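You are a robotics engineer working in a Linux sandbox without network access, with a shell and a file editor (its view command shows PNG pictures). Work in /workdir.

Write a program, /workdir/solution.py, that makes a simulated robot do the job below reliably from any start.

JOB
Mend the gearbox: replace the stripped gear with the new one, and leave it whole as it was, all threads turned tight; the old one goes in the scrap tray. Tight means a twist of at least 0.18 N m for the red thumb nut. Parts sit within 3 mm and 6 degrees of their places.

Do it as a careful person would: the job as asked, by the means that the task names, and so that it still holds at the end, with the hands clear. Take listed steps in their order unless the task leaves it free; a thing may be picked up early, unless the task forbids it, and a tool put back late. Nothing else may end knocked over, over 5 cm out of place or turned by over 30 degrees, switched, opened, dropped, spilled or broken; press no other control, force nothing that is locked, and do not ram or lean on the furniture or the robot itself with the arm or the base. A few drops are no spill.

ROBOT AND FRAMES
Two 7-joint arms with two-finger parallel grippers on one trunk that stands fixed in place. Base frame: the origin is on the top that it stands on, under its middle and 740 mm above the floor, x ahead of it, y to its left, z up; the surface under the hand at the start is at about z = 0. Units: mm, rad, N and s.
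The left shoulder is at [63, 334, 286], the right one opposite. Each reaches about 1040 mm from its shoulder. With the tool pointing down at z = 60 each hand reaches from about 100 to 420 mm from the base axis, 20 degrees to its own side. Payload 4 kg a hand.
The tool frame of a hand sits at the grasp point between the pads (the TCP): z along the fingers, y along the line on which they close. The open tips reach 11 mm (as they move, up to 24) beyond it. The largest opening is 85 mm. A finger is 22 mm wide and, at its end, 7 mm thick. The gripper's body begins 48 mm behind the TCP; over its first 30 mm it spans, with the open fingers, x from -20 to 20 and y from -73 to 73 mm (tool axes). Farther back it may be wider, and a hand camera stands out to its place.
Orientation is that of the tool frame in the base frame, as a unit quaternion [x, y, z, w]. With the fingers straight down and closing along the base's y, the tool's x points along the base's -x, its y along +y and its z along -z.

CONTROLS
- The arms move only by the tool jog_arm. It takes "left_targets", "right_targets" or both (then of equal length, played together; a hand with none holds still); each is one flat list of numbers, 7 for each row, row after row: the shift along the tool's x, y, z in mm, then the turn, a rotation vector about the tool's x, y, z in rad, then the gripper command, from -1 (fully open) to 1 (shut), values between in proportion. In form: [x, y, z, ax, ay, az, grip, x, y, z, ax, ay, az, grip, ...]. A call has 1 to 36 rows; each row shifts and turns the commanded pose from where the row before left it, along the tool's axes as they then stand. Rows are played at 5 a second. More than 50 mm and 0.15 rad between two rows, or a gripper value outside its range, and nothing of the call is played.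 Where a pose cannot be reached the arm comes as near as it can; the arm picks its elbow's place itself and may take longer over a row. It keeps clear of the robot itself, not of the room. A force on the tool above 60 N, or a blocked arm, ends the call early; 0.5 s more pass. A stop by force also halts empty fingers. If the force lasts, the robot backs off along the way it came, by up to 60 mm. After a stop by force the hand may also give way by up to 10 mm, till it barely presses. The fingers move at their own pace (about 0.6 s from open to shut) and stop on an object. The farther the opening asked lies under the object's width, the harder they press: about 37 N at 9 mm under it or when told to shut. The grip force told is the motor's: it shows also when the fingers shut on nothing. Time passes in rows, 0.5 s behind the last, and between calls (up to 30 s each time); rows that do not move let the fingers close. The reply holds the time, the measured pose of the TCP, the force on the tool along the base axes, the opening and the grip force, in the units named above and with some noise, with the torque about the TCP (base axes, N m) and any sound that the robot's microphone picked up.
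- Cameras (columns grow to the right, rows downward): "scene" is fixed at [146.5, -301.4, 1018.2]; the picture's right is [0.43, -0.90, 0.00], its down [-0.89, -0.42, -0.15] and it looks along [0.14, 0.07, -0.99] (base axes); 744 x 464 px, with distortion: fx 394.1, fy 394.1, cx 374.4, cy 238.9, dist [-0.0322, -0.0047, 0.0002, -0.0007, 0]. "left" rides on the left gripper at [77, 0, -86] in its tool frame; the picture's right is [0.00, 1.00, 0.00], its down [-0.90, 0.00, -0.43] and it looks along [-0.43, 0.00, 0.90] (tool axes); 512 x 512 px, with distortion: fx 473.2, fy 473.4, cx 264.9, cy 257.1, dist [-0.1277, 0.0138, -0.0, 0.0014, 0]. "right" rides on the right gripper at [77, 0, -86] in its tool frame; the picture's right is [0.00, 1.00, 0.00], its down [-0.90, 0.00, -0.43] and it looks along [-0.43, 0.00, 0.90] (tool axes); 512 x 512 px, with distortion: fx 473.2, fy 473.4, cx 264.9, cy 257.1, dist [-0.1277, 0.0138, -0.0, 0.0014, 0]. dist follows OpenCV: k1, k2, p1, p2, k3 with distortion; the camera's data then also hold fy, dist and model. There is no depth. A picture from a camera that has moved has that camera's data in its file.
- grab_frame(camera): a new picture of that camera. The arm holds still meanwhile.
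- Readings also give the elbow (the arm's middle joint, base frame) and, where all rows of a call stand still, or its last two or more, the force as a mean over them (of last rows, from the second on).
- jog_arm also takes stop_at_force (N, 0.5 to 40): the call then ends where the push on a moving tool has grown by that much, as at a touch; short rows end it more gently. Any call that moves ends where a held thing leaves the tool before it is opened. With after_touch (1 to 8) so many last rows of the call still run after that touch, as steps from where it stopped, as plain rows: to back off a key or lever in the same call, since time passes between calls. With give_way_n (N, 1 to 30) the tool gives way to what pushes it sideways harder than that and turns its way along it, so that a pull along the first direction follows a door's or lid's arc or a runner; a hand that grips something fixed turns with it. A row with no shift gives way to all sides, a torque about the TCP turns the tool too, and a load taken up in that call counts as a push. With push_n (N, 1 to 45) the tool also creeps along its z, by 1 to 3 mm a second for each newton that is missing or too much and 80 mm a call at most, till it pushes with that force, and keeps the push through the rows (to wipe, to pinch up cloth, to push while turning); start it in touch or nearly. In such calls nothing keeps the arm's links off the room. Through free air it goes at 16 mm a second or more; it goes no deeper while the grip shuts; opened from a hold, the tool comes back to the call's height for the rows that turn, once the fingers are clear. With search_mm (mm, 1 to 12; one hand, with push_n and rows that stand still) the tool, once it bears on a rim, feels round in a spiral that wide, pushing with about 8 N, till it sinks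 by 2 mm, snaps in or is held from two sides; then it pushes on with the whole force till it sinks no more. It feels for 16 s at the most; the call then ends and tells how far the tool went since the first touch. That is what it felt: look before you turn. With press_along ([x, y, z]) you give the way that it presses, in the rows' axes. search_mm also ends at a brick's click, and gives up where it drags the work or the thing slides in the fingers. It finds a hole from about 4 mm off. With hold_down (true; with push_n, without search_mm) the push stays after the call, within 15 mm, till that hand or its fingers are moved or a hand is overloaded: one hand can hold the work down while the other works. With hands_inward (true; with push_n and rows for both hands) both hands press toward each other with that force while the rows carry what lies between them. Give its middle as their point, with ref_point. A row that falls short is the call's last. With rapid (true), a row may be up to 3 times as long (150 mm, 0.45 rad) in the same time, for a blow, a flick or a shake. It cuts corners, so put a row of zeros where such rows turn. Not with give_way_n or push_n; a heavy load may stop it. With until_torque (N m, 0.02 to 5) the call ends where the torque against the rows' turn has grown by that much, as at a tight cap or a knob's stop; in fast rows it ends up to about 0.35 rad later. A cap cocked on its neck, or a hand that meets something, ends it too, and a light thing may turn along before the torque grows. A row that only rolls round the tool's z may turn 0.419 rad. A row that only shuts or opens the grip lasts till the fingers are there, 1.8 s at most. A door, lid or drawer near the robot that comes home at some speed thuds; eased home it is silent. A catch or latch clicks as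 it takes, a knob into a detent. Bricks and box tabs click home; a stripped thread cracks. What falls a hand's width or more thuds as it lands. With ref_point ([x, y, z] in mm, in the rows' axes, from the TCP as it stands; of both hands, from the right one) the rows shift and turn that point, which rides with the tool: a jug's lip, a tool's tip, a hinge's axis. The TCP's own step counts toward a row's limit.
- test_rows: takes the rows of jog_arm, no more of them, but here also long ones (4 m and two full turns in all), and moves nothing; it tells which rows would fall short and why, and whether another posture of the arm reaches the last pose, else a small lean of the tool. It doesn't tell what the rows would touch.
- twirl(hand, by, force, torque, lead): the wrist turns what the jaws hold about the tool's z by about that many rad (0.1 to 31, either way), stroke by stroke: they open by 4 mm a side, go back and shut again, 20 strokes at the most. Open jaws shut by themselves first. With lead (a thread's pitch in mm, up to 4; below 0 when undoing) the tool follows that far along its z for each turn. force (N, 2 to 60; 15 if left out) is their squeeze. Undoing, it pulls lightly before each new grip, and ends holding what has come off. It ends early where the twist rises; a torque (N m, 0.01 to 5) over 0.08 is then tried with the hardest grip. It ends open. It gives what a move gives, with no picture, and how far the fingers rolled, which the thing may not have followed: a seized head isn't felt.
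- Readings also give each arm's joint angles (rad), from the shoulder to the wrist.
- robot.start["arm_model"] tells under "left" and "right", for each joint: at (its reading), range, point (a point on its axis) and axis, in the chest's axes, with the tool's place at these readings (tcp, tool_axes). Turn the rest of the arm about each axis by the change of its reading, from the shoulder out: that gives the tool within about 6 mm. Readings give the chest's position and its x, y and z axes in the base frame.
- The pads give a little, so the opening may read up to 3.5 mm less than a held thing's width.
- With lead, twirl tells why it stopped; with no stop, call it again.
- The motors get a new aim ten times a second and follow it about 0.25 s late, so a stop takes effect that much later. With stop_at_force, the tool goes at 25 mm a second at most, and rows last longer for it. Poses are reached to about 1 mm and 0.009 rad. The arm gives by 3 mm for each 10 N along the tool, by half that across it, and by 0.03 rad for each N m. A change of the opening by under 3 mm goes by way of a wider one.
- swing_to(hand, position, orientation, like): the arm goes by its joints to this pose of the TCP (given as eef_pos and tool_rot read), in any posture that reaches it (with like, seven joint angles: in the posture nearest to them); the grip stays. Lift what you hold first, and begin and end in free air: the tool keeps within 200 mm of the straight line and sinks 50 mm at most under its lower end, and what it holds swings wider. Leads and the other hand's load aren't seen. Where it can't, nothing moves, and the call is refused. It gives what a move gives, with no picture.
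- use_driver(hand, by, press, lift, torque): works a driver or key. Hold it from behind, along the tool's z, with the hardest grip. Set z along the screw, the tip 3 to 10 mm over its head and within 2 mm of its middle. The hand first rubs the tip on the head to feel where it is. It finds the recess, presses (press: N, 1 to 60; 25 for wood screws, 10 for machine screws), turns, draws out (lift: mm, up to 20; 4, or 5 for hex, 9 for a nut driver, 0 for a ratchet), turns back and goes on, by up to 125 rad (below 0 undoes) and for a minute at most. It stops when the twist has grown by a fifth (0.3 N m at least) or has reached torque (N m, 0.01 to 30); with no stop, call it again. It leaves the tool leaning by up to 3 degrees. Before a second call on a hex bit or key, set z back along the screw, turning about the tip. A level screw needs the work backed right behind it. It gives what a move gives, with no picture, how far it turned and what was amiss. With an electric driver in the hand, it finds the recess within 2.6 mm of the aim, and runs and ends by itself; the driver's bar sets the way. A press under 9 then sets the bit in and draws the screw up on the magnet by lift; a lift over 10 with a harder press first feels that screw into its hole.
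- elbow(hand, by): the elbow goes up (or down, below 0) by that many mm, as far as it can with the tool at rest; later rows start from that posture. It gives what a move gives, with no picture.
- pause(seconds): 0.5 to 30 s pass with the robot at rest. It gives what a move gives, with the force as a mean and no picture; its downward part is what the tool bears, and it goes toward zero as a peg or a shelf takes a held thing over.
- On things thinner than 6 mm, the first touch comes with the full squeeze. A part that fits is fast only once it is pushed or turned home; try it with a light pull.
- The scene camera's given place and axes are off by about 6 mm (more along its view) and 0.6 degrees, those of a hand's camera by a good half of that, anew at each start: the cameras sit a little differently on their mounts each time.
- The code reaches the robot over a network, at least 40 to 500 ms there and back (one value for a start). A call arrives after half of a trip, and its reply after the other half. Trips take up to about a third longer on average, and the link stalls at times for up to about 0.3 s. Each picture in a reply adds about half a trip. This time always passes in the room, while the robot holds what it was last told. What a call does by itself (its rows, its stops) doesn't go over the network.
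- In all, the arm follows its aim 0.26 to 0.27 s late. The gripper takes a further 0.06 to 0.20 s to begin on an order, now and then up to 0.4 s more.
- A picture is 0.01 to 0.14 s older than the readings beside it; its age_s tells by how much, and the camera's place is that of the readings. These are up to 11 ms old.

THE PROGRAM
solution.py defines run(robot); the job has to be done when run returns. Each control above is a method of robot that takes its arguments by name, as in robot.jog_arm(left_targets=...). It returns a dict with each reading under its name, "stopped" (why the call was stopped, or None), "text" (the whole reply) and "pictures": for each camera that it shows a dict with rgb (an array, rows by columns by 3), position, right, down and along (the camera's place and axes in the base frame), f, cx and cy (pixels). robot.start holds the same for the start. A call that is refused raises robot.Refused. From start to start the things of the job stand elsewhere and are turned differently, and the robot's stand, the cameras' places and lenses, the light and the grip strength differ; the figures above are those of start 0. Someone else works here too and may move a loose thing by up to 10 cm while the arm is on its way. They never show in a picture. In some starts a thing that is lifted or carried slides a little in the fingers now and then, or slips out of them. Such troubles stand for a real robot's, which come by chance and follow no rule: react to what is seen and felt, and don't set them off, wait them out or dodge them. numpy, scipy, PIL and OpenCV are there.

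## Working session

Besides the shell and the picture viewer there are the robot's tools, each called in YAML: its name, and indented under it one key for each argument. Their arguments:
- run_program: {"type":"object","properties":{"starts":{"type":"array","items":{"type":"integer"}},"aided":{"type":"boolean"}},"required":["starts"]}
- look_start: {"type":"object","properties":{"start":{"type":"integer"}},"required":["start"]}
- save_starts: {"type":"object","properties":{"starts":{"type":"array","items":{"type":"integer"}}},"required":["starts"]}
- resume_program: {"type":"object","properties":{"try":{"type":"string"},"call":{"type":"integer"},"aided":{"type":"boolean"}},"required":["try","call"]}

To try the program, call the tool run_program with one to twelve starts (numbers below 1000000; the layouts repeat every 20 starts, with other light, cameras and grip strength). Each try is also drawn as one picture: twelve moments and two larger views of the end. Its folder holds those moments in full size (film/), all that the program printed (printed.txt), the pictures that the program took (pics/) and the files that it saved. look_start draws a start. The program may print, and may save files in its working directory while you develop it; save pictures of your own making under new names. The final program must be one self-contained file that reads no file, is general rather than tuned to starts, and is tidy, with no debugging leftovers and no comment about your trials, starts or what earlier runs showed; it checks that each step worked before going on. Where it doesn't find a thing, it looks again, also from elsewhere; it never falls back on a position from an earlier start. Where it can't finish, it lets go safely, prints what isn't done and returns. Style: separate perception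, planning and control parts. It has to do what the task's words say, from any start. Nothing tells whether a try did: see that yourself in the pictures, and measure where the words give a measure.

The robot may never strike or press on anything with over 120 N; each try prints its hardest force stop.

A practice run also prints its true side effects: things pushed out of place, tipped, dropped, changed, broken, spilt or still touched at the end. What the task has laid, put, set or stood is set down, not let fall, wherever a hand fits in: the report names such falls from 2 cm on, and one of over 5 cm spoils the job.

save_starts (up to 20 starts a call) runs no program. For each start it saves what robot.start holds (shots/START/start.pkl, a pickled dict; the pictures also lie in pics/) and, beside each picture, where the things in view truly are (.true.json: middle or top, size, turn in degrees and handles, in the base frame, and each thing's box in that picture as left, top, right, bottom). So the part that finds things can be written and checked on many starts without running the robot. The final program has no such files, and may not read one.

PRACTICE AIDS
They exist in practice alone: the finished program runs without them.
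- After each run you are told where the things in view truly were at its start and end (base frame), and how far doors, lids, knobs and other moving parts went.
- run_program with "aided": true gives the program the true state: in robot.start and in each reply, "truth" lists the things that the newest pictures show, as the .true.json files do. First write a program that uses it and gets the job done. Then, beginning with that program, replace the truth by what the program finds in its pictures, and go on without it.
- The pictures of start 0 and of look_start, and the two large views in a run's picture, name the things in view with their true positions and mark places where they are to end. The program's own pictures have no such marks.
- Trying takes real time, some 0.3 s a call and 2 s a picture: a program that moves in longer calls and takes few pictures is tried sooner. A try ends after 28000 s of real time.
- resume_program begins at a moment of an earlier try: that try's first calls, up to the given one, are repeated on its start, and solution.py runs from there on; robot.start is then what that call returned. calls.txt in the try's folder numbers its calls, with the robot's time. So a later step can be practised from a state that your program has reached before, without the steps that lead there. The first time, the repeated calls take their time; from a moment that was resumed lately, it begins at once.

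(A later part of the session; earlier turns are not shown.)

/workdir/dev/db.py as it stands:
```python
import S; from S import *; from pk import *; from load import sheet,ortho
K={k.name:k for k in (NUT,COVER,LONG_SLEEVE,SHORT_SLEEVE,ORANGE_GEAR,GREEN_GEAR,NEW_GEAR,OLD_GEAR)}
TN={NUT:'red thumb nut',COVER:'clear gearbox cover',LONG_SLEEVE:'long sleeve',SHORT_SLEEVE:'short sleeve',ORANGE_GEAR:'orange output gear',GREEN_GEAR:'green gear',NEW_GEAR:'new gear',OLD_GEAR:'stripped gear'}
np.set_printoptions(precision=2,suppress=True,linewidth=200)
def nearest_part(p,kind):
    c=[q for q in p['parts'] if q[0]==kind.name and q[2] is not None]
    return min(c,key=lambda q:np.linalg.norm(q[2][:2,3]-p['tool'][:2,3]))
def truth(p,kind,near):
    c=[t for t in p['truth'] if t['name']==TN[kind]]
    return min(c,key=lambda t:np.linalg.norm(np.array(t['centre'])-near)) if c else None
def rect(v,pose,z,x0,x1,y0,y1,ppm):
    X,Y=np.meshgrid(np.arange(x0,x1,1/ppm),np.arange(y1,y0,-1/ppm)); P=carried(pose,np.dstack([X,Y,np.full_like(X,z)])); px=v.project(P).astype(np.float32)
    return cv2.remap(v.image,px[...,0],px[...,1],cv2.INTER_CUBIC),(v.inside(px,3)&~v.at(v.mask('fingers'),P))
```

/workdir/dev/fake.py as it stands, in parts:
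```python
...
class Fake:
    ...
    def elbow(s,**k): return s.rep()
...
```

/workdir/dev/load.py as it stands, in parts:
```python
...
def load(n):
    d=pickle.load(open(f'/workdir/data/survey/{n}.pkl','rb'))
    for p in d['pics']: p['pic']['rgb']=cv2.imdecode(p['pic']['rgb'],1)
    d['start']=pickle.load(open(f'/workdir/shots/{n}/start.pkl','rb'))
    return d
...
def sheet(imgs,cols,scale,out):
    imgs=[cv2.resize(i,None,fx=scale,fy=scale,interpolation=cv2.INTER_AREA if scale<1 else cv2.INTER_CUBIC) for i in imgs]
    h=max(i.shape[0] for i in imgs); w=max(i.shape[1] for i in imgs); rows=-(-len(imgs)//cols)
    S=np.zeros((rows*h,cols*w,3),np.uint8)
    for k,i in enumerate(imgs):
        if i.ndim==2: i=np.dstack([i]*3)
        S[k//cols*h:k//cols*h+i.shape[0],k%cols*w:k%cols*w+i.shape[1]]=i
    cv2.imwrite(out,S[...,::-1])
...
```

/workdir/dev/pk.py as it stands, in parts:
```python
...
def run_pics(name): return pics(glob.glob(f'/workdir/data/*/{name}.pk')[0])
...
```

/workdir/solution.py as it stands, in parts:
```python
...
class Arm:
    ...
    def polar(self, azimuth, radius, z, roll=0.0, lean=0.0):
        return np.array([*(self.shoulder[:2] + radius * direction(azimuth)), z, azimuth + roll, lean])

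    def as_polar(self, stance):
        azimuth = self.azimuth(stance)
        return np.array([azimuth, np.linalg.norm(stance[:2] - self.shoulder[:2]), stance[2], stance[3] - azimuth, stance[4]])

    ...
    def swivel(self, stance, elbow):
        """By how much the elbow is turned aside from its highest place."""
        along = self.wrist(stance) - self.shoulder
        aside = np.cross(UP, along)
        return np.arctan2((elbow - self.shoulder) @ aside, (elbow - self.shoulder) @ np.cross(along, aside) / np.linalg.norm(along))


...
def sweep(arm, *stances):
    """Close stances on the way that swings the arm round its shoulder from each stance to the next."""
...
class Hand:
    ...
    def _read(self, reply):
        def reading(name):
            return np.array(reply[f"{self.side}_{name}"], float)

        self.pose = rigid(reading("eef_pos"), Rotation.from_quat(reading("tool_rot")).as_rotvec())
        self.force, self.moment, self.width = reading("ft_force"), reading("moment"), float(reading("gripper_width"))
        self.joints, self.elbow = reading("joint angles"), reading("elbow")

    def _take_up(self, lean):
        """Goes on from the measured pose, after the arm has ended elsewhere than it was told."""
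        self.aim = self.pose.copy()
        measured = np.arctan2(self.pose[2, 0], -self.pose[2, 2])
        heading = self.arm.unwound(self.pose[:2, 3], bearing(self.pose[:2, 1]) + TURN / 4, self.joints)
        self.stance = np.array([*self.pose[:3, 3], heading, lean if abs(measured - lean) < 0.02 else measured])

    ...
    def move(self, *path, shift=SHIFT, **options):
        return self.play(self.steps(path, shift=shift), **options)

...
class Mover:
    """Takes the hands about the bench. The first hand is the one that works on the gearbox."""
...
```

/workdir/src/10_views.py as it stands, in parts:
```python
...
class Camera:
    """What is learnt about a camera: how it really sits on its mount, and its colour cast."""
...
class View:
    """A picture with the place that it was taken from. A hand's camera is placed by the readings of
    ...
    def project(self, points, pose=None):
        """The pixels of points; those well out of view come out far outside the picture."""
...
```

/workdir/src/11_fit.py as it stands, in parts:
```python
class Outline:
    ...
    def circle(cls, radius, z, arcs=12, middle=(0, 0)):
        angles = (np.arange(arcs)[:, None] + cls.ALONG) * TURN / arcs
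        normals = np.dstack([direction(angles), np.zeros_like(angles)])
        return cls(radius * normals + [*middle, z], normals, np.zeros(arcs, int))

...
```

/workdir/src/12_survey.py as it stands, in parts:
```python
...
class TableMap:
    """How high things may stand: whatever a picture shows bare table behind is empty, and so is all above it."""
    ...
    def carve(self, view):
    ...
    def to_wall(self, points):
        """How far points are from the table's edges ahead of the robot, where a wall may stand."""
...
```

```bash
cd /workdir; grep -v test_rows data/r027/027_start40.txt | cut -c1-250 | awk 'NR>=18' | grep -n -E "leant|INJECT|turn_over|refused|other arm|park|find result" | head -60
```

```text
1: 426.5 #230       find result TRUE [165.0, -37.0, 9.0] y-66.0 t180 mine [165.4 -37.1   8.9] t180
2: 468.7 #252   turn_over thumb nut<lost pose[165.4 -37.1  17.9] y0.0 t180.0> RAISED Retry('the fingers did not get hold of the thumb nut')
5: 531.5 #283    reply [248.2 -24.6 133.7] F [0.4 1.4 0.3] w 85.3 the left upper arm leant on something, up to 63 N | hardest press of base, trunk or arm so far: 60 N | stops so far: 1 | stopped in row 18 (left hand): the arm was blocked (upper arm on 
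8: 531.5 #283       find result TRUE [231.0, -2.0, 9.0] y-46.0 t180 mine [165.4 -37.1   8.9] t180
15: 607.4 #330       find result TRUE [231.0, -2.0, 9.0] y-46.0 t180 mine [231.1  -2.    8.9] t180
17: 681.1 #366     park right -0.82 -> None
18: 681.1 #366   turn_over thumb nut<lost pose[203.1  40.6  16.9] y-21.8 t90.2> -> None
23: 733.4 #396       find result TRUE [204.0, 31.0, 13.0] y159.0 t90 mine [204.3  30.9  13.5] t91
24: 764.7 #411    reply [196.7  26.7 104.5] F [-9.3 -7.4  5.9] w 26.2 the left upper arm leant on something, up to 134 N | hardest press of base, trunk or arm so far: 112 N | stops so far: 2 | stopped in row 10 (left hand): the arm was blocked (upper ar
25: 764.7 #411     park left 1.05 RAISED Retry('the left arm was stopped on its way: stopped in row 10 (left hand): the arm was blocked (upper arm on something outside); the commanded pose is
26: 764.7 #411   turn_over thumb nut<hand pose[207.6  39.3  13.7] y64.4 t91.1> RAISED Retry('the left arm was stopped on its way: stopped in row 10 (left hand): the arm was blocked (upper arm on something outside); the commanded pose is
27: 768.3 #412    reply [201.7  30.6 122. ] F [ 1.4  0.  -0.6] w 26.2 the left upper arm leant on something, up to 123 N | hardest press of base, trunk or arm so far: 112 N | stops so far: 2
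28: 777.5 #415     park left -0.30 RAISED Retry('the left arm was stopped on its way: None')
31: 792.3 #423     park left -0.30 -> None
37: 831.5 #447       find result TRUE [196.0, 34.0, 13.0] y-40.0 t90 mine [196.1  34.4  13.5] t92
40: 888.5 #473     park right 1.05 -> None
41: 888.5 #473   turn_over thumb nut<table pose[200.1  32.1   0. ] y155.7 t0.0> -> None
48:1027.0 #522   park left 0.00 -> None
53:1150.7 #564 INJECT thumb nut row 16 of 24 at [325.9 -58.8 107.4] in box [-30.  123.8 107.4]
54:1152.2 #565   park left 0.00 RAISED Retry('the thumb nut is not in the fingers')
60:1195.2 #593       find result TRUE [327.0, -58.0, 9.0] y46.0 t0 mine [326.5 -58.2   9. ] t0
64:1226.7 #610 INJECT cover row 6 of 24 at [255.1 -23.3 139.5] in box [-105.2   98.7  139.5]
65:1228.2 #611   park left 0.00 [] RAISED Retry('the cover is not in the fingers')
74:1303.3 #658       find result TRUE [297.0, -14.0, 18.0] y-9.0 t4 mine [285.3 -10.8  14.5] t0
78:1330.9 #673 INJECT long sleeve row 1 of 9 at [ 232.9 -167.6  120.3] in box [-18.8 -18.9 120.3]
79:1332.2 #674   park left 0.00 [] RAISED Retry('the long sleeve is not in the fingers')
84:1368.4 #697       find result TRUE [299.0, -76.0, 7.0] y166.0 t90 mine [ 239.  -148.2   53.7] t0
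93:1487.3 #764       find result TRUE [299.0, -76.0, 7.0] y166.0 t90 mine [299.5 -75.7  11.9] t61
94:1487.3 #764   turn_over long sleeve<lost pose[296.6 -86.5   5.7] y34.5 t60.9> RAISED Retry('no hand can take hold of the fallen long sleeve')
118:2062.4 #1099    reply [280.4   3.5 276. ] F [ 0.4 -0.2 -0.5] w 84.8 hardest press of base, trunk or arm so far: 112 N | stops so far: 3 | stopped in row 21 (left hand): the arm was blocked (hand on the other arm)
119:2062.4 #1099   find long sleeve<lost pose[296.6 -86.5   5.7] y34.5 t60.9> RAISED Retry('the right arm was stopped on its way: stopped in row 21 (left hand): the arm was blocked (hand on the other arm); the commanded pose is now the
120:2062.4 #1099       find result TRUE [299.0, -76.0, 7.0] y166.0 t90 mine [299.5 -75.7  11.9] t61
121:2070.1 #1103    reply [388.9 -50.2 298.2] F [0.7 0.2 0.9] w 85.1 the left upper arm leant on something, up to 62 N | hardest press of base, trunk or arm so far: 112 N | stops so far: 4 | stopped in row 11 (left hand): the arm was blocked (upper arm o
124:2070.1 #1103       find result TRUE [299.0, -76.0, 7.0] y166.0 t90 mine [299.5 -75.7  11.9] t61
125:2330.0 #1735    reply [387.2 -50.4 302.3] F [-0.2  0.  -0.1] w 85.1 the left upper arm leant on something, up to 48 N | hardest press of base, trunk or arm so far: 112 N | stops so far: 5 | stopped in row 3 (left hand): the arm was blocked (upper arm
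126:2330.0 #1737     close_views [ 237.9 -145.8   53.7] RAISED Retry('a move of the right arm was refused: row 1 steps farther than a row can; nothing moved')
127:2330.0 #1737   find long sleeve<lost pose[296.6 -86.5   5.7] y34.5 t60.9> RAISED Retry('a move of the right arm was refused: row 1 steps farther than a row can; nothing moved')
128:2330.0 #1737       find result TRUE [299.0, -76.0, 7.0] y166.0 t90 mine [299.5 -75.7  11.9] t61
129:2590.5 #2370    reply [360.1  45.3 326. ] F [ 0.8 -1.2 -0.2] w 85.1 hardest press of base, trunk or arm so far: 112 N | stops so far: 6 | stopped in row 11 (left hand): the arm was blocked (hand on the other arm)
130:2590.5 #2372     close_views [ 237.9 -145.8   53.7] RAISED Retry('a move of the right arm was refused: row 1 steps farther than a row can; nothing moved')
131:2590.5 #2372   find long sleeve<lost pose[296.6 -86.5   5.7] y34.5 t60.9> RAISED Retry('a move of the right arm was refused: row 1 steps farther than a row can; nothing moved')
132:2590.5 #2372       find result TRUE [299.0, -76.0, 7.0] y166.0 t90 mine [299.5 -75.7  11.9] t61
135:2600.0 #2377       find result TRUE [299.0, -76.0, 7.0] y166.0 t90 mine [299.5 -75.7  11.9] t61
139:3207.8 #3763     close_views [211.9 -13.5  12.8] RAISED Retry('a move of the right arm was refused: row 1 steps farther than a row can; nothing moved')
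140:3207.8 #3763   find long sleeve<lost pose[296.6 -86.5   5.7] y34.5 t60.9> RAISED Retry('a move of the right arm was refused: row 1 steps farther than a row can; nothing moved')
141:3207.8 #3763       find result TRUE [299.0, -76.0, 7.0] y166.0 t90 mine [299.5 -75.7  11.9] t61
142:3262.0 #3885    reply [310.4  -4.  276.2] F [ 0.3 -0.2  0.1] w 85.1 the left upper arm leant on something, up to 70 N | hardest press of base, trunk or arm so far: 112 N | stops so far: 8, the hardest at 70 N | stopped in row 10 (left hand): the arm 
145:3262.0 #3885       find result TRUE [299.0, -76.0, 7.0] y166.0 t90 mine [299.5 -75.7  11.9] t61
146:3315.4 #4007    reply [300.4 -32.1 262.1] F [-0.2 -0.1  1.1] w 85.1 the left upper arm leant on something, up to 60 N | hardest press of base, trunk or arm so far: 112 N | stops so far: 9, the hardest at 70 N | stopped in row 8 (left hand): the arm w
149:3315.4 #4007       find result TRUE [299.0, -76.0, 7.0] y166.0 t90 mine [299.5 -75.7  11.9] t61
165:3327.6 #4026    reply [305.1 108.3 331.8] F [-0.7 -0.6 -0.7] w 85.1 hardest press of base, trunk or arm so far: 112 N | stops so far: 10, the hardest at 70 N | stopped in row 15 (right hand): the arm was blocked (hand on the other arm)
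```

View /workdir/data/r027/027_start40.png

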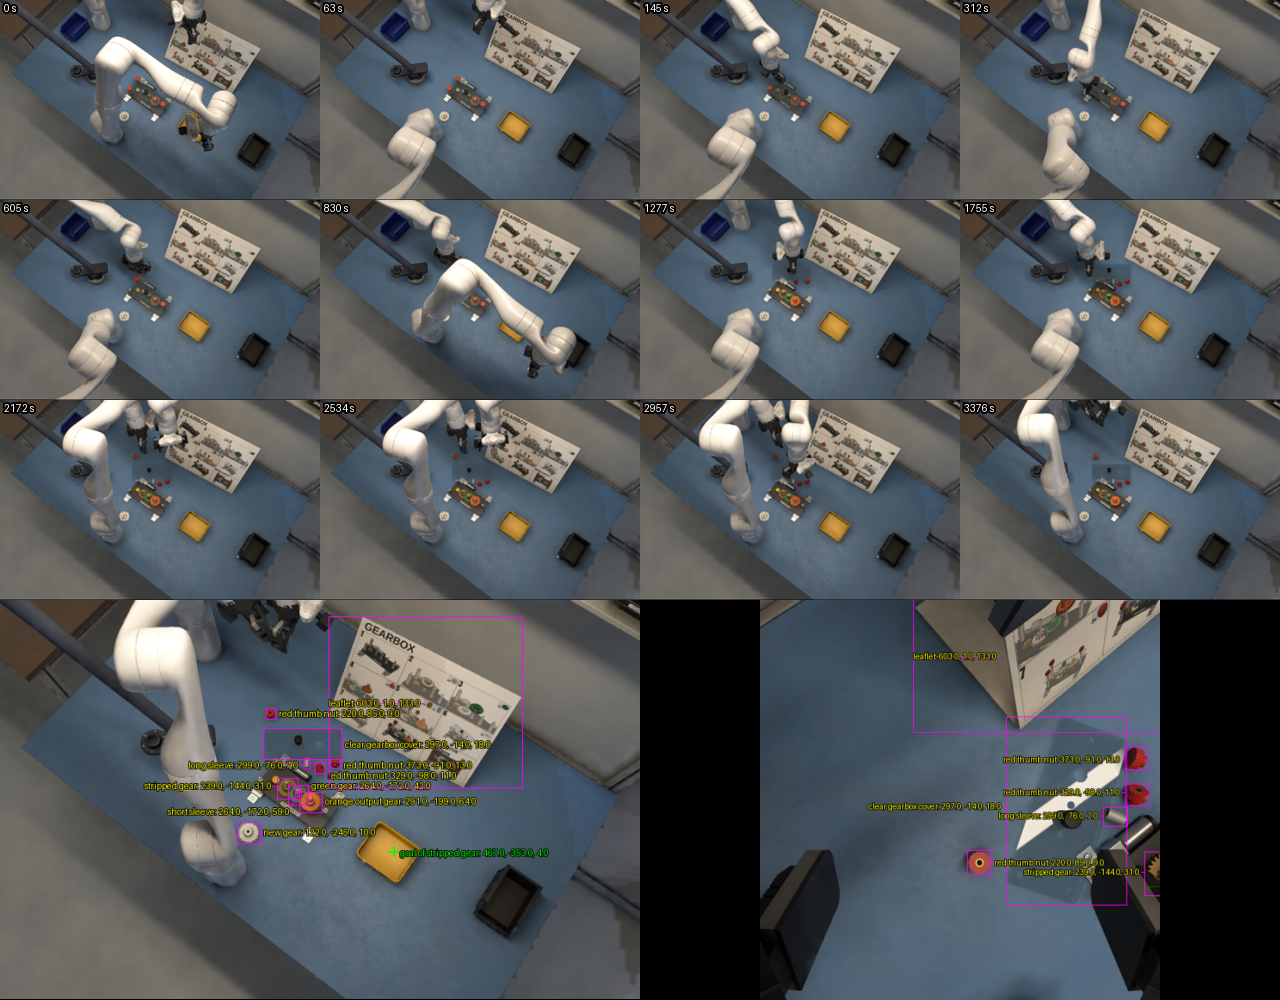

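```bash
cd /workdir/dev; cat S.py build.py load.py | head -50; cat > p1.py <<'E'
from db import *
import sys
ims=[]
for name in ['026_start20','026_start21','026_start24','026_start28','027_start49','027_start47']:
    P=run_pics(name); p=[q for q in P if q['cam']=='scene'][1]
    q=dict(p['pic']); q['rgb']=rgb(p); v=View(q,Camera()); im=np.ascontiguousarray(np.clip(v.image*1.3,0,255).astype(np.uint8))
    for z in range(0,900,50):
        px=v.project(np.array([0,0,z])); cv2.circle(im,tuple(px.round().astype(int).tolist()),2,(255,0,0),-1)
    print(name,v.eye)
    ims.append(im)
sheet(ims,2,1.0,'/tmp/pole.png')
E
python3 p1.py; grep -n "new gear" ../data/r026/026_start20.txt | cut -c1-200
```

```text
import glob
for _f in sorted(glob.glob('/workdir/src/*.py')): exec(compile(open(_f).read(),_f,'exec'))
np.set_printoptions(precision=2,suppress=True,linewidth=200)
import glob
def source(*extra):
    return ''.join(open(f).read() for f in sorted(glob.glob('/workdir/src/*.py'))+list(extra))
import pickle, cv2, numpy as np
def load(n):
    d=pickle.load(open(f'/workdir/data/survey/{n}.pkl','rb'))
    for p in d['pics']: p['pic']['rgb']=cv2.imdecode(p['pic']['rgb'],1)
    d['start']=pickle.load(open(f'/workdir/shots/{n}/start.pkl','rb'))
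    return d
ALL=[0,1,4,5,6,7,8,9,10,11,13,16]
def sheet(imgs,cols,scale,out):
    imgs=[cv2.resize(i,None,fx=scale,fy=scale,interpolation=cv2.INTER_AREA if scale<1 else cv2.INTER_CUBIC) for i in imgs]
    h=max(i.shape[0] for i in imgs); w=max(i.shape[1] for i in imgs); rows=-(-len(imgs)//cols)
    S=np.zeros((rows*h,cols*w,3),np.uint8)
    for k,i in enumerate(imgs):
        if i.ndim==2: i=np.dstack([i]*3)
        S[k//cols*h:k//cols*h+i.shape[0],k%cols*w:k%cols*w+i.shape[1]]=i
    cv2.imwrite(out,S[...,::-1])
def ortho(v,pose,z,hx,hy,ppm,grid=10,gain=1.4):
    xs=np.arange(-hx,hx,1/ppm); ys=np.arange(hy,-hy,-1/ppm); X,Y=np.meshgrid(xs,ys)
    P=np.dstack([X,Y,np.full_like(X,z)])@pose[:3,:3].T+pose[:3,3]; px=v.project(P).astype(np.float32)
    im=np.clip(cv2.remap(v.image,px[...,0],px[...,1],cv2.INTER_CUBIC)*gain,0,255).astype(np.uint8)
    if grid:
        for x in np.arange(-(hx//grid)*grid,hx,grid):
            for y in np.arange(-(hy//grid)*grid,hy,grid):
                cv2.circle(im,(int(round((x+hx)*ppm)),int(round((hy-y)*ppm))),2 if x%50==0 and y%50==0 else 1,(255,255,0) if x%50==0 and y%50==0 else (0,255,0),-1)
    return im
026_start20 [ -30.4 -215.7  982.1]
026_start21 [   1.5  -71.8 1037.4]
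026_start24 [-259.3 -287.6 1317.2]
026_start28 [   4.9 -856.6  811.6]
027_start49 [-265.3  -92.4 1288.2]
027_start47 [-228.3 -325.2 1340.9]
4: 226.7 #164       fit_silhouettes new gear [ 122.4 -243.7   10. ] -> pose[ 123.  -244.8    4.6] y-126.4 t9.6
5: 226.7 #164     locate new gear [ 122.4 -243.7   10. ] -> pose[ 122.4 -245.     0. ] y-51.2 t0.0
67: 784.9 #446       seen new gear table d [-0.2 -0.2] pose[ 122.2 -245.2    0. ] y-51.2 t0.0 TRUE [122.0, -245.0, 10.0] y-51.0 t0
68: 788.3 #449       seen new gear table d [0.  0.2] pose[ 122.2 -245.     0. ] y-51.2 t0.0 TRUE [122.0, -245.0, 10.0] y-51.0 t0
69: 801.1 #461       hold new gear w 27.3 d [-0.2 -0.1] dyaw -0.07 pose[ 122.2 -244.8   -0. ] y-51.2 t0.0 TRUE [122.0, -245.0, 10.0] y-51.0 t0
70: 805.4 #462   pick_up left new gear<hand pose[ 122.2 -245.     0. ] y-51.2 t0.0> -> None
71: 810.5 #466       hold new gear w 27.3 d [-0.  0.] dyaw -0.03 pose[ 238.3 -145.2   92.8] y-128.2 t0.1 TRUE [239.0, -145.0, 103.0] y-128.0 t1
73: 835.8 #482       seen new gear seat d [ 0.5 -0.4] pose[ 238.2 -146.3   21. ] y-128.0 t0.0 TRUE [238.0, -146.0, 31.0] y-128.0 t0
75: 835.8 #482 bring new gear<seat pose[ 238.2 -146.3   21. ] y-128.0 t0.0> seat -> None
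```

View /tmp/pole.png

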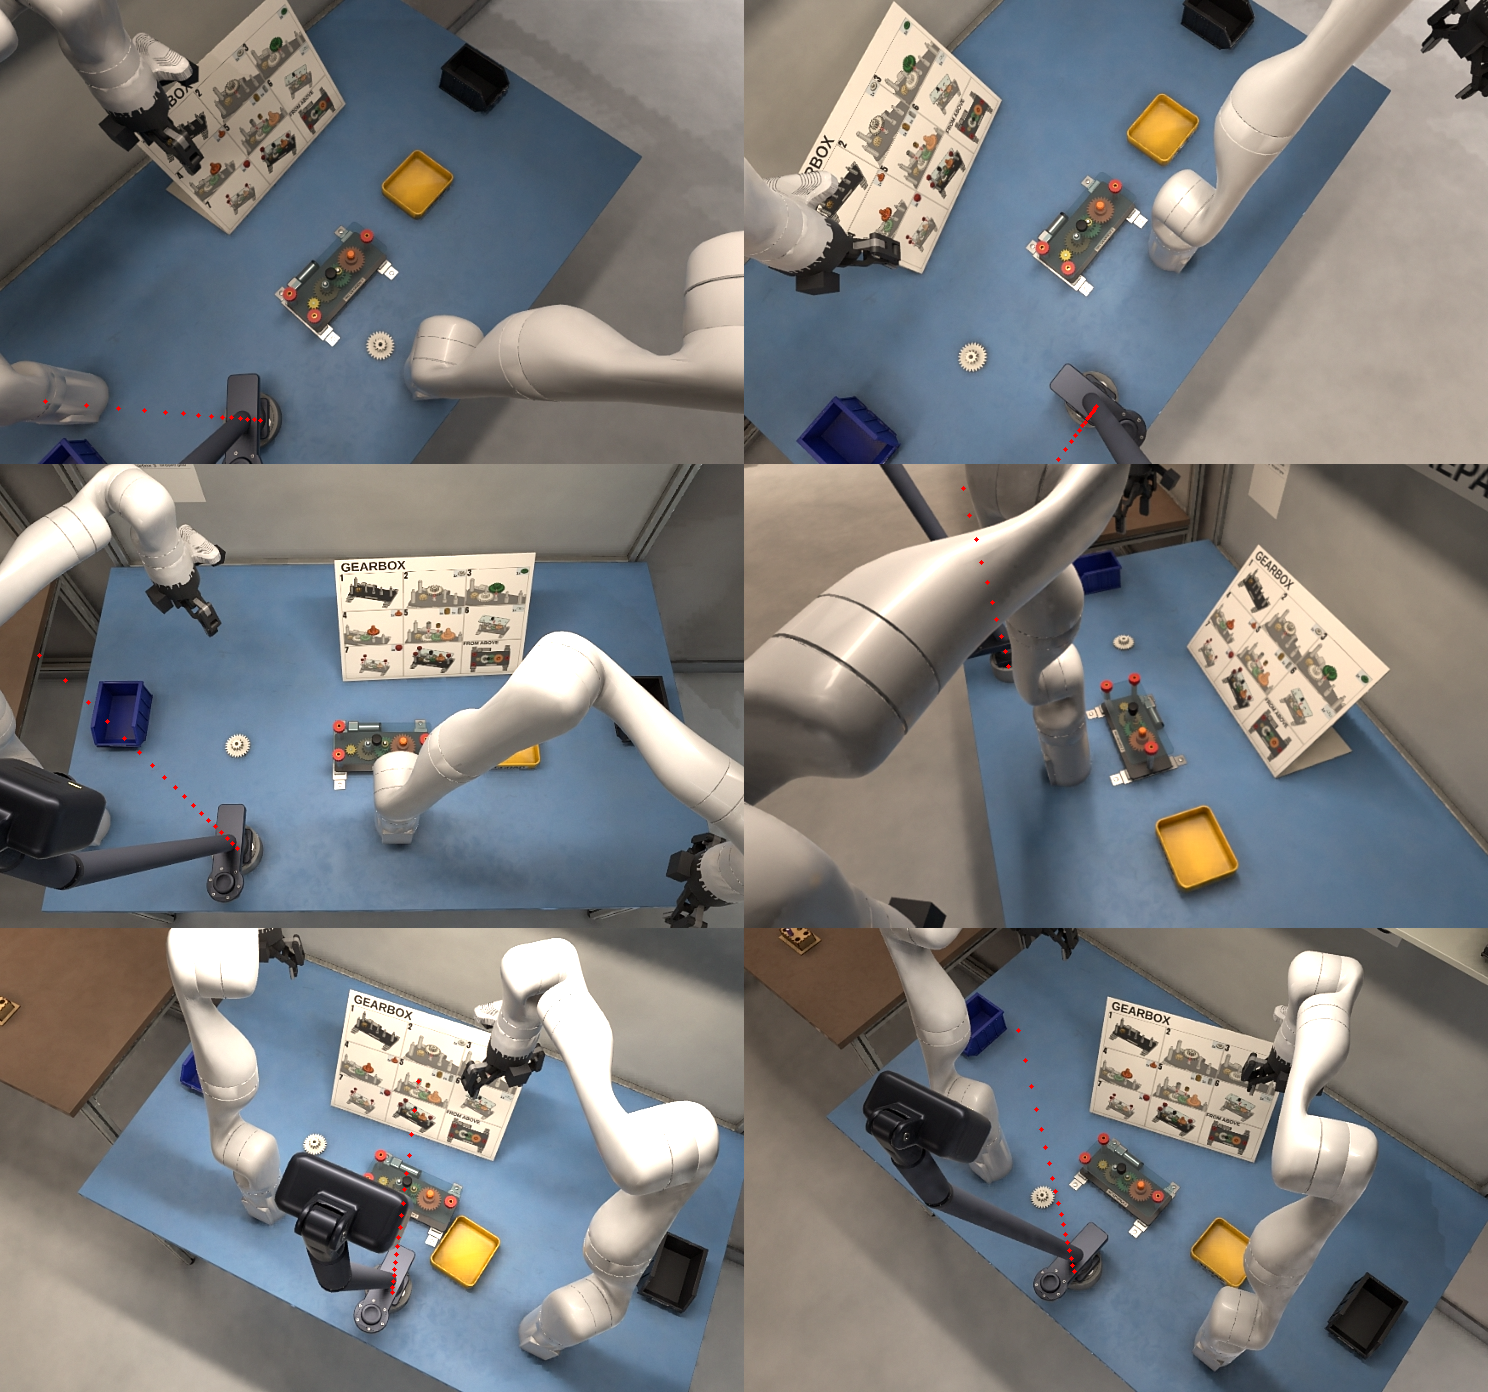

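```bash
cd /workdir/dev; cat > p2.py <<'E'
from db import *
import fake
for n in [0,1,4,5,6,7,8,9,10,11,13,16]:
    d=fake.load(n); cams={k:Camera() for k in ('scene','left','right')}
    m=TableMap()
    for p in d['pics'][:12]: m.carve(View(p['pic'],cams[p['cam']]))
    m.carve(View(d['start']['pictures']['scene'],cams['scene']))
    pts=np.array([(63,334,0),(63,-334,0),(0,0,0),(100,0,0),(0,100,0)],float); w=m.to_wall(pts)
    print(n,'left %.0f right %.0f origin %.0f'%tuple(w[:3]),'normal deg %.0f'%np.degrees(np.arctan2(w[2]-w[4],w[2]-w[3])))
E
python3 p2.py; grep -h -E "leant" ../data/r02[3-7]/*.txt | cut -c1-140 | head -40; grep -l -E "leant" ../data/r02[3-7]/*.txt
```

```text
0 left 302 right 709 origin 583 normal deg 45
1 left 665 right 665 origin 728 normal deg 0
4 left 670 right 659 origin 727 normal deg -1
5 left 665 right 665 origin 728 normal deg 0
6 left 324 right 662 origin 595 normal deg 42
7 left 673 right 673 origin 736 normal deg 0
8 left 665 right 665 origin 728 normal deg 0
9 left 665 right 665 origin 728 normal deg 0
10 left 617 right 617 origin 680 normal deg 0
11 left 303 right 708 origin 582 normal deg 44
13 left 665 right 665 origin 728 normal deg 0
16 left 709 right 290 origin 570 normal deg -45
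 531.5 #283    reply [248.2 -24.6 133.7] F [0.4 1.4 0.3] w 85.3 the left upper arm leant on something, up to 63 N | hardest press of base, t
 764.7 #411    reply [196.7  26.7 104.5] F [-9.3 -7.4  5.9] w 26.2 the left upper arm leant on something, up to 134 N | hardest press of bas
 768.3 #412    reply [201.7  30.6 122. ] F [ 1.4  0.  -0.6] w 26.2 the left upper arm leant on something, up to 123 N | hardest press of bas
2070.1 #1103    reply [388.9 -50.2 298.2] F [0.7 0.2 0.9] w 85.1 the left upper arm leant on something, up to 62 N | hardest press of base, 
2330.0 #1735    reply [387.2 -50.4 302.3] F [-0.2  0.  -0.1] w 85.1 the left upper arm leant on something, up to 48 N | hardest press of bas
3262.0 #3885    reply [310.4  -4.  276.2] F [ 0.3 -0.2  0.1] w 85.1 the left upper arm leant on something, up to 70 N | hardest press of bas
3315.4 #4007    reply [300.4 -32.1 262.1] F [-0.2 -0.1  1.1] w 85.1 the left upper arm leant on something, up to 60 N | hardest press of bas
1784.1 #1167    reply [-174.6 -362.2  311.7] F [-0.7 -0.4  0.1] w 85.4 the left forearm leant on something, up to 12 N
 751.7 #398    reply [ 313.1 -136.1   29.3] F [-0.1 -0.2 -0.3] w 25.4 the left forearm leant on something, up to 4 N
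 860.1 #451    reply [ 309.3 -159.9   92.3] F [ 1.1  0.2 -1. ] w 25.5 the left forearm leant on something, up to 7 N
 861.1 #452    reply [ 309.8 -160.7   56.6] F [ 0.1  0.1 -0.3] w 25.5 the left forearm leant on something, up to 4 N
1025.8 #505    reply [ 320.6 -169.8  105.4] F [ -3.2 -11.6  19. ] w 26.0 the left forearm leant on something, up to 37 N | hardest press of 
1353.4 #629    reply [ 299.3 -169.3  125.6] F [0.8 2.4 0.3] w 85.1 the left forearm leant on something, up to 21 N | hardest press of base, 
2026.5 #1531    reply [219.3  11.3 178.1] F [-13.9  14.    0.8] w 85.1 right hand out of reach, approached as far as the arm can: row 1 | th
2035.3 #1534    reply [216.4   3.7 199.9] F [1.7 2.2 0.3] w 85.1 the right forearm leant on something, up to 47 N | hardest press of base, t
2263.1 #2229    reply [219.5   7.5 201. ] F [ 0.   0.1 -0.2] w 85.1 right hand out of reach, approached as far as the arm can: row 1 | the r
2265.4 #2232    reply [219.    8.3 203. ] F [ 0.3 -0.1  0. ] w 85.1 the right forearm leant on something, up to 7 N | hardest press of base,
2780.4 #3723    reply [219.3   5.8 176. ] F [-1.3 -0.8 -0.8] w 85.1 right hand out of reach, approached as far as the arm can: row 1 | the r
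2782.2 #3725    reply [216.2   9.2 176.8] F [-0.9 -0.1  0.5] w 85.1 the right forearm leant on something, up to 38 N | hardest press of base
2817.8 #3837    reply [216.    9.1 177.2] F [-0.4  0.4  0. ] w 85.1 the right forearm leant on something, up to 7 N | hardest press of base,
2819.2 #3839    reply [216.5   9.1 177.6] F [-2.2 -0.1  0.4] w 85.1 the right forearm leant on something, up to 11 N | hardest press of base
../data/r027/027_start40.txt
../data/r027/027_start42.txt
../data/r027/027_start49.txt
```

```bash
cd /workdir; cat > dev/swivel_exp.py <<'E'

def run(robot):
    M=Mover(robot); h=[h for h in M.hands if h.side=='right'][0]; a=h.arm
    def rep(tag): print(tag,np.round(a.as_polar(h.stance),2).tolist(),'swivel %.2f'%a.swivel(h.stance,h.elbow),'elbow',h.elbow.tolist(),'q',h.joints.tolist(),h.stopped)
    def up():
        h._read(robot.elbow(hand=h.side,by=300)); h._take_up(h.stance[4]); rep('  up')
    def go(tag,*p):
        h.move(*sweep(a,h.stance,a.polar(*p))); rep(tag)
    rep('start'); up()
    az=-1.2
    go('home',az,400,340,0,0); up()
    for r,z in ((400,340),(300,200),(550,200)):
        go('to',az,r,z,0,0); up()
        for roll in (1.0,2.0): go('roll',az,r,z,roll,0)
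        up()
        for roll in (1.0,0,-1,-2): go('roll',az,r,z,roll,0)
        go('roll',az,r,z,0,0); up()
    go('az',az+0.5,450,250,0,0); go('az',az-0.3,450,250,0,0); up()
    for roll in (0,0.8,1.57,2.3):
        go('roll',az,450,200,roll,0); up()
        for lean in (0.45,0.9): go('lean',az,450,200,roll,lean)
        up()
        for lean in (0.45,0,-0.45): go('lean',az,450,200,roll,lean)
        up(); go('lean',az,450,200,roll,0); up()
    go('end',az,400,340,0,0)
E
cat src/*.py dev/swivel_exp.py > solution.py
```

```text
(no output)
```

run_program:
  starts: [0]
  aided: true

```text
start 0: the program ran to its end; ended at 179 s after 84 calls; force stops 0; side effects: none; picture: runs/028_start0/film.png
truly, at the start (base frame, mm): new gear middle [122.0, -245.0, 10.0], turned -51.0 degrees; green gear middle [264.0, -172.0, 42.0], turned -45.0 degrees; orange output gear middle [291.0, -199.0, 64.0], turned -45.0 degrees; long sleeve middle [238.0, -146.0, 54.0], turned -45.0 degrees; clear gearbox cover middle [260.0, -168.0, 82.0], turned -45.0 degrees; red thumb nut middle [172.0, -125.0, 81.0], turned -45.0 degrees; red thumb nut middle [217.0, -80.0, 81.0], turned -45.0 degrees; red thumb nut middle [325.0, -233.0, 81.0], turned -45.0 degrees; stripped gear middle [239.0, -144.0, 31.0], turned -45.0 degrees; scrap tray top [467.0, -353.0, 4.0], turned -45.0 degrees; leaflet middle [603.0, 1.0, 133.0], turned -40.0 degrees; scrap tray middle [467.0, -353.0, 18.0], turned -45.0 degrees; small stock bin middle [732.0, -520.0, 35.0], turned -45.0 degrees
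truly, at the end (base frame, mm): new gear middle [122.0, -245.0, 10.0], turned -51.0 degrees; green gear middle [264.0, -172.0, 42.0], turned -45.0 degrees; orange output gear middle [291.0, -199.0, 64.0], turned -45.0 degrees; long sleeve middle [238.0, -146.0, 54.0], turned -45.0 degrees; short sleeve middle [264.0, -172.0, 59.0], turned -45.0 degrees; clear gearbox cover middle [260.0, -168.0, 82.0], turned -45.0 degrees; red thumb nut middle [172.0, -125.0, 81.0], turned -45.0 degrees; red thumb nut middle [217.0, -80.0, 81.0], turned -45.0 degrees; red thumb nut middle [325.0, -233.0, 81.0], turned -45.0 degrees; stripped gear middle [239.0, -144.0, 31.0], turned -45.0 degrees; scrap tray top [467.0, -353.0, 4.0], turned -45.0 degrees; leaflet middle [603.0, 1.0, 133.0], turned -40.0 degrees
49, -0.3, 1.576, -0.623, 1.325, 2.293] None
lean [-1.2, 450.0, 200.0, 1.57, 0.45] swivel -0.12 elbow [45.5, -539.9, 652.1] q [-1.616, 0.527, -0.183, 1.634, -0.382, 1.133, 2.005] None
lean [-1.2, 450.0, 200.0, 1.57, 0.0] swivel -0.04 elbow [116.3, -500.8, 666.5] q [-1.223, 0.44, -0.031, 1.653, 0.019, 1.054, 1.548] None
lean [-1.2, 450.0, 200.0, 1.57, -0.45] swivel 0.04 elbow [196.3, -489.8, 649.5] q [-0.84, 0.517, 0.113, 1.635, 0.415, 1.152, 1.105] None
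  up [-1.2, 450.86, 200.2, 1.57, -0.45] swivel 0.04 elbow [196.3, -489.8, 649.5] q [-0.84, 0.518, 0.113, 1.635, 0.415, 1.152, 1.105] None
lean [-1.2, 450.0, 200.0, 1.57, 0.0] swivel -0.05 elbow [113.3, -502.7, 667.1] q [-1.227, 0.44, -0.033, 1.656, 0.016, 1.047, 1.56] None
  up [-1.2, 449.98, 199.6, 1.57, 0.0] swivel -0.03 elbow [116.0, -499.0, 666.1] q [-1.225, 0.44, -0.033, 1.656, 0.016, 1.047, 1.56] None
roll [-1.2, 450.0, 200.0, 2.3, 0.0] swivel -0.12 elbow [94.9, -507.3, 666.5] q [-1.342, 0.447, -0.202, 1.656, 0.101, 1.047, 2.208] None
  up [-1.2, 449.6, 200.2, 2.3, 0.0] swivel -0.11 elbow [96.4, -504.9, 666.3] q [-1.342, 0.447, -0.202, 1.656, 0.101, 1.047, 2.208] None
lean [-1.2, 450.0, 200.0, 2.3, 0.45] swivel -0.21 elbow [62.9, -599.1, 608.0] q [-1.541, 0.698, -0.274, 1.326, -0.131, 1.47, 2.436] None
lean [-1.2, 450.0, 200.0, 2.3, 0.9] swivel -0.30 elbow [38.0, -681.2, 510.7] q [-1.62, 1.011, -0.321, 0.991, -0.276, 1.887, 2.457] None
  up [-1.2, 450.5, 200.4, 2.3, 0.9] swivel -0.14 elbow [65.2, -682.1, 517.8] q [-1.541, 0.991, -0.124, 0.997, -0.387, 1.918, 2.548] None
lean [-1.2, 450.0, 200.0, 2.3, 0.45] swivel -0.07 elbow [93.8, -592.9, 611.5] q [-1.426, 0.684, -0.066, 1.33, -0.236, 1.492, 2.525] None
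lean [-1.2, 450.0, 200.0, 2.3, 0.0] swivel -0.01 elbow [121.0, -496.2, 668.2] q [-1.197, 0.433, 0.01, 1.665, -0.005, 1.042, 2.304] None
lean [-1.2, 450.0, 200.0, 2.3, -0.45] swivel 0.07 elbow [159.5, -427.9, 681.1] q [-0.731, 0.33, 0.255, 1.957, 0.492, 0.707, 1.707] None
  up [-1.2, 450.2, 200.3, 2.3, -0.45] swivel 0.09 elbow [163.9, -425.1, 684.0] q [-0.728, 0.332, 0.257, 1.957, 0.496, 0.707, 1.705] None
lean [-1.2, 450.0, 200.0, 2.3, 0.0] swivel -0.02 elbow [120.4, -496.9, 666.7] q [-1.199, 0.438, 0.002, 1.658, 0.0, 1.049, 2.299] None
  up [-1.2, 450.05, 199.8, 2.3, 0.0] swivel -0.02 elbow [120.4, -496.9, 666.7] q [-1.199, 0.438, 0.003, 1.656, 0.0, 1.049, 2.299] None
end [-1.2, 400.0, 340.0, 0.0, 0.0] swivel 0.09 elbow [113.3, -403.3, 697.6] q [-0.862, 0.211, 0.445, 1.527, -0.101, 1.421, 0.113] None
```

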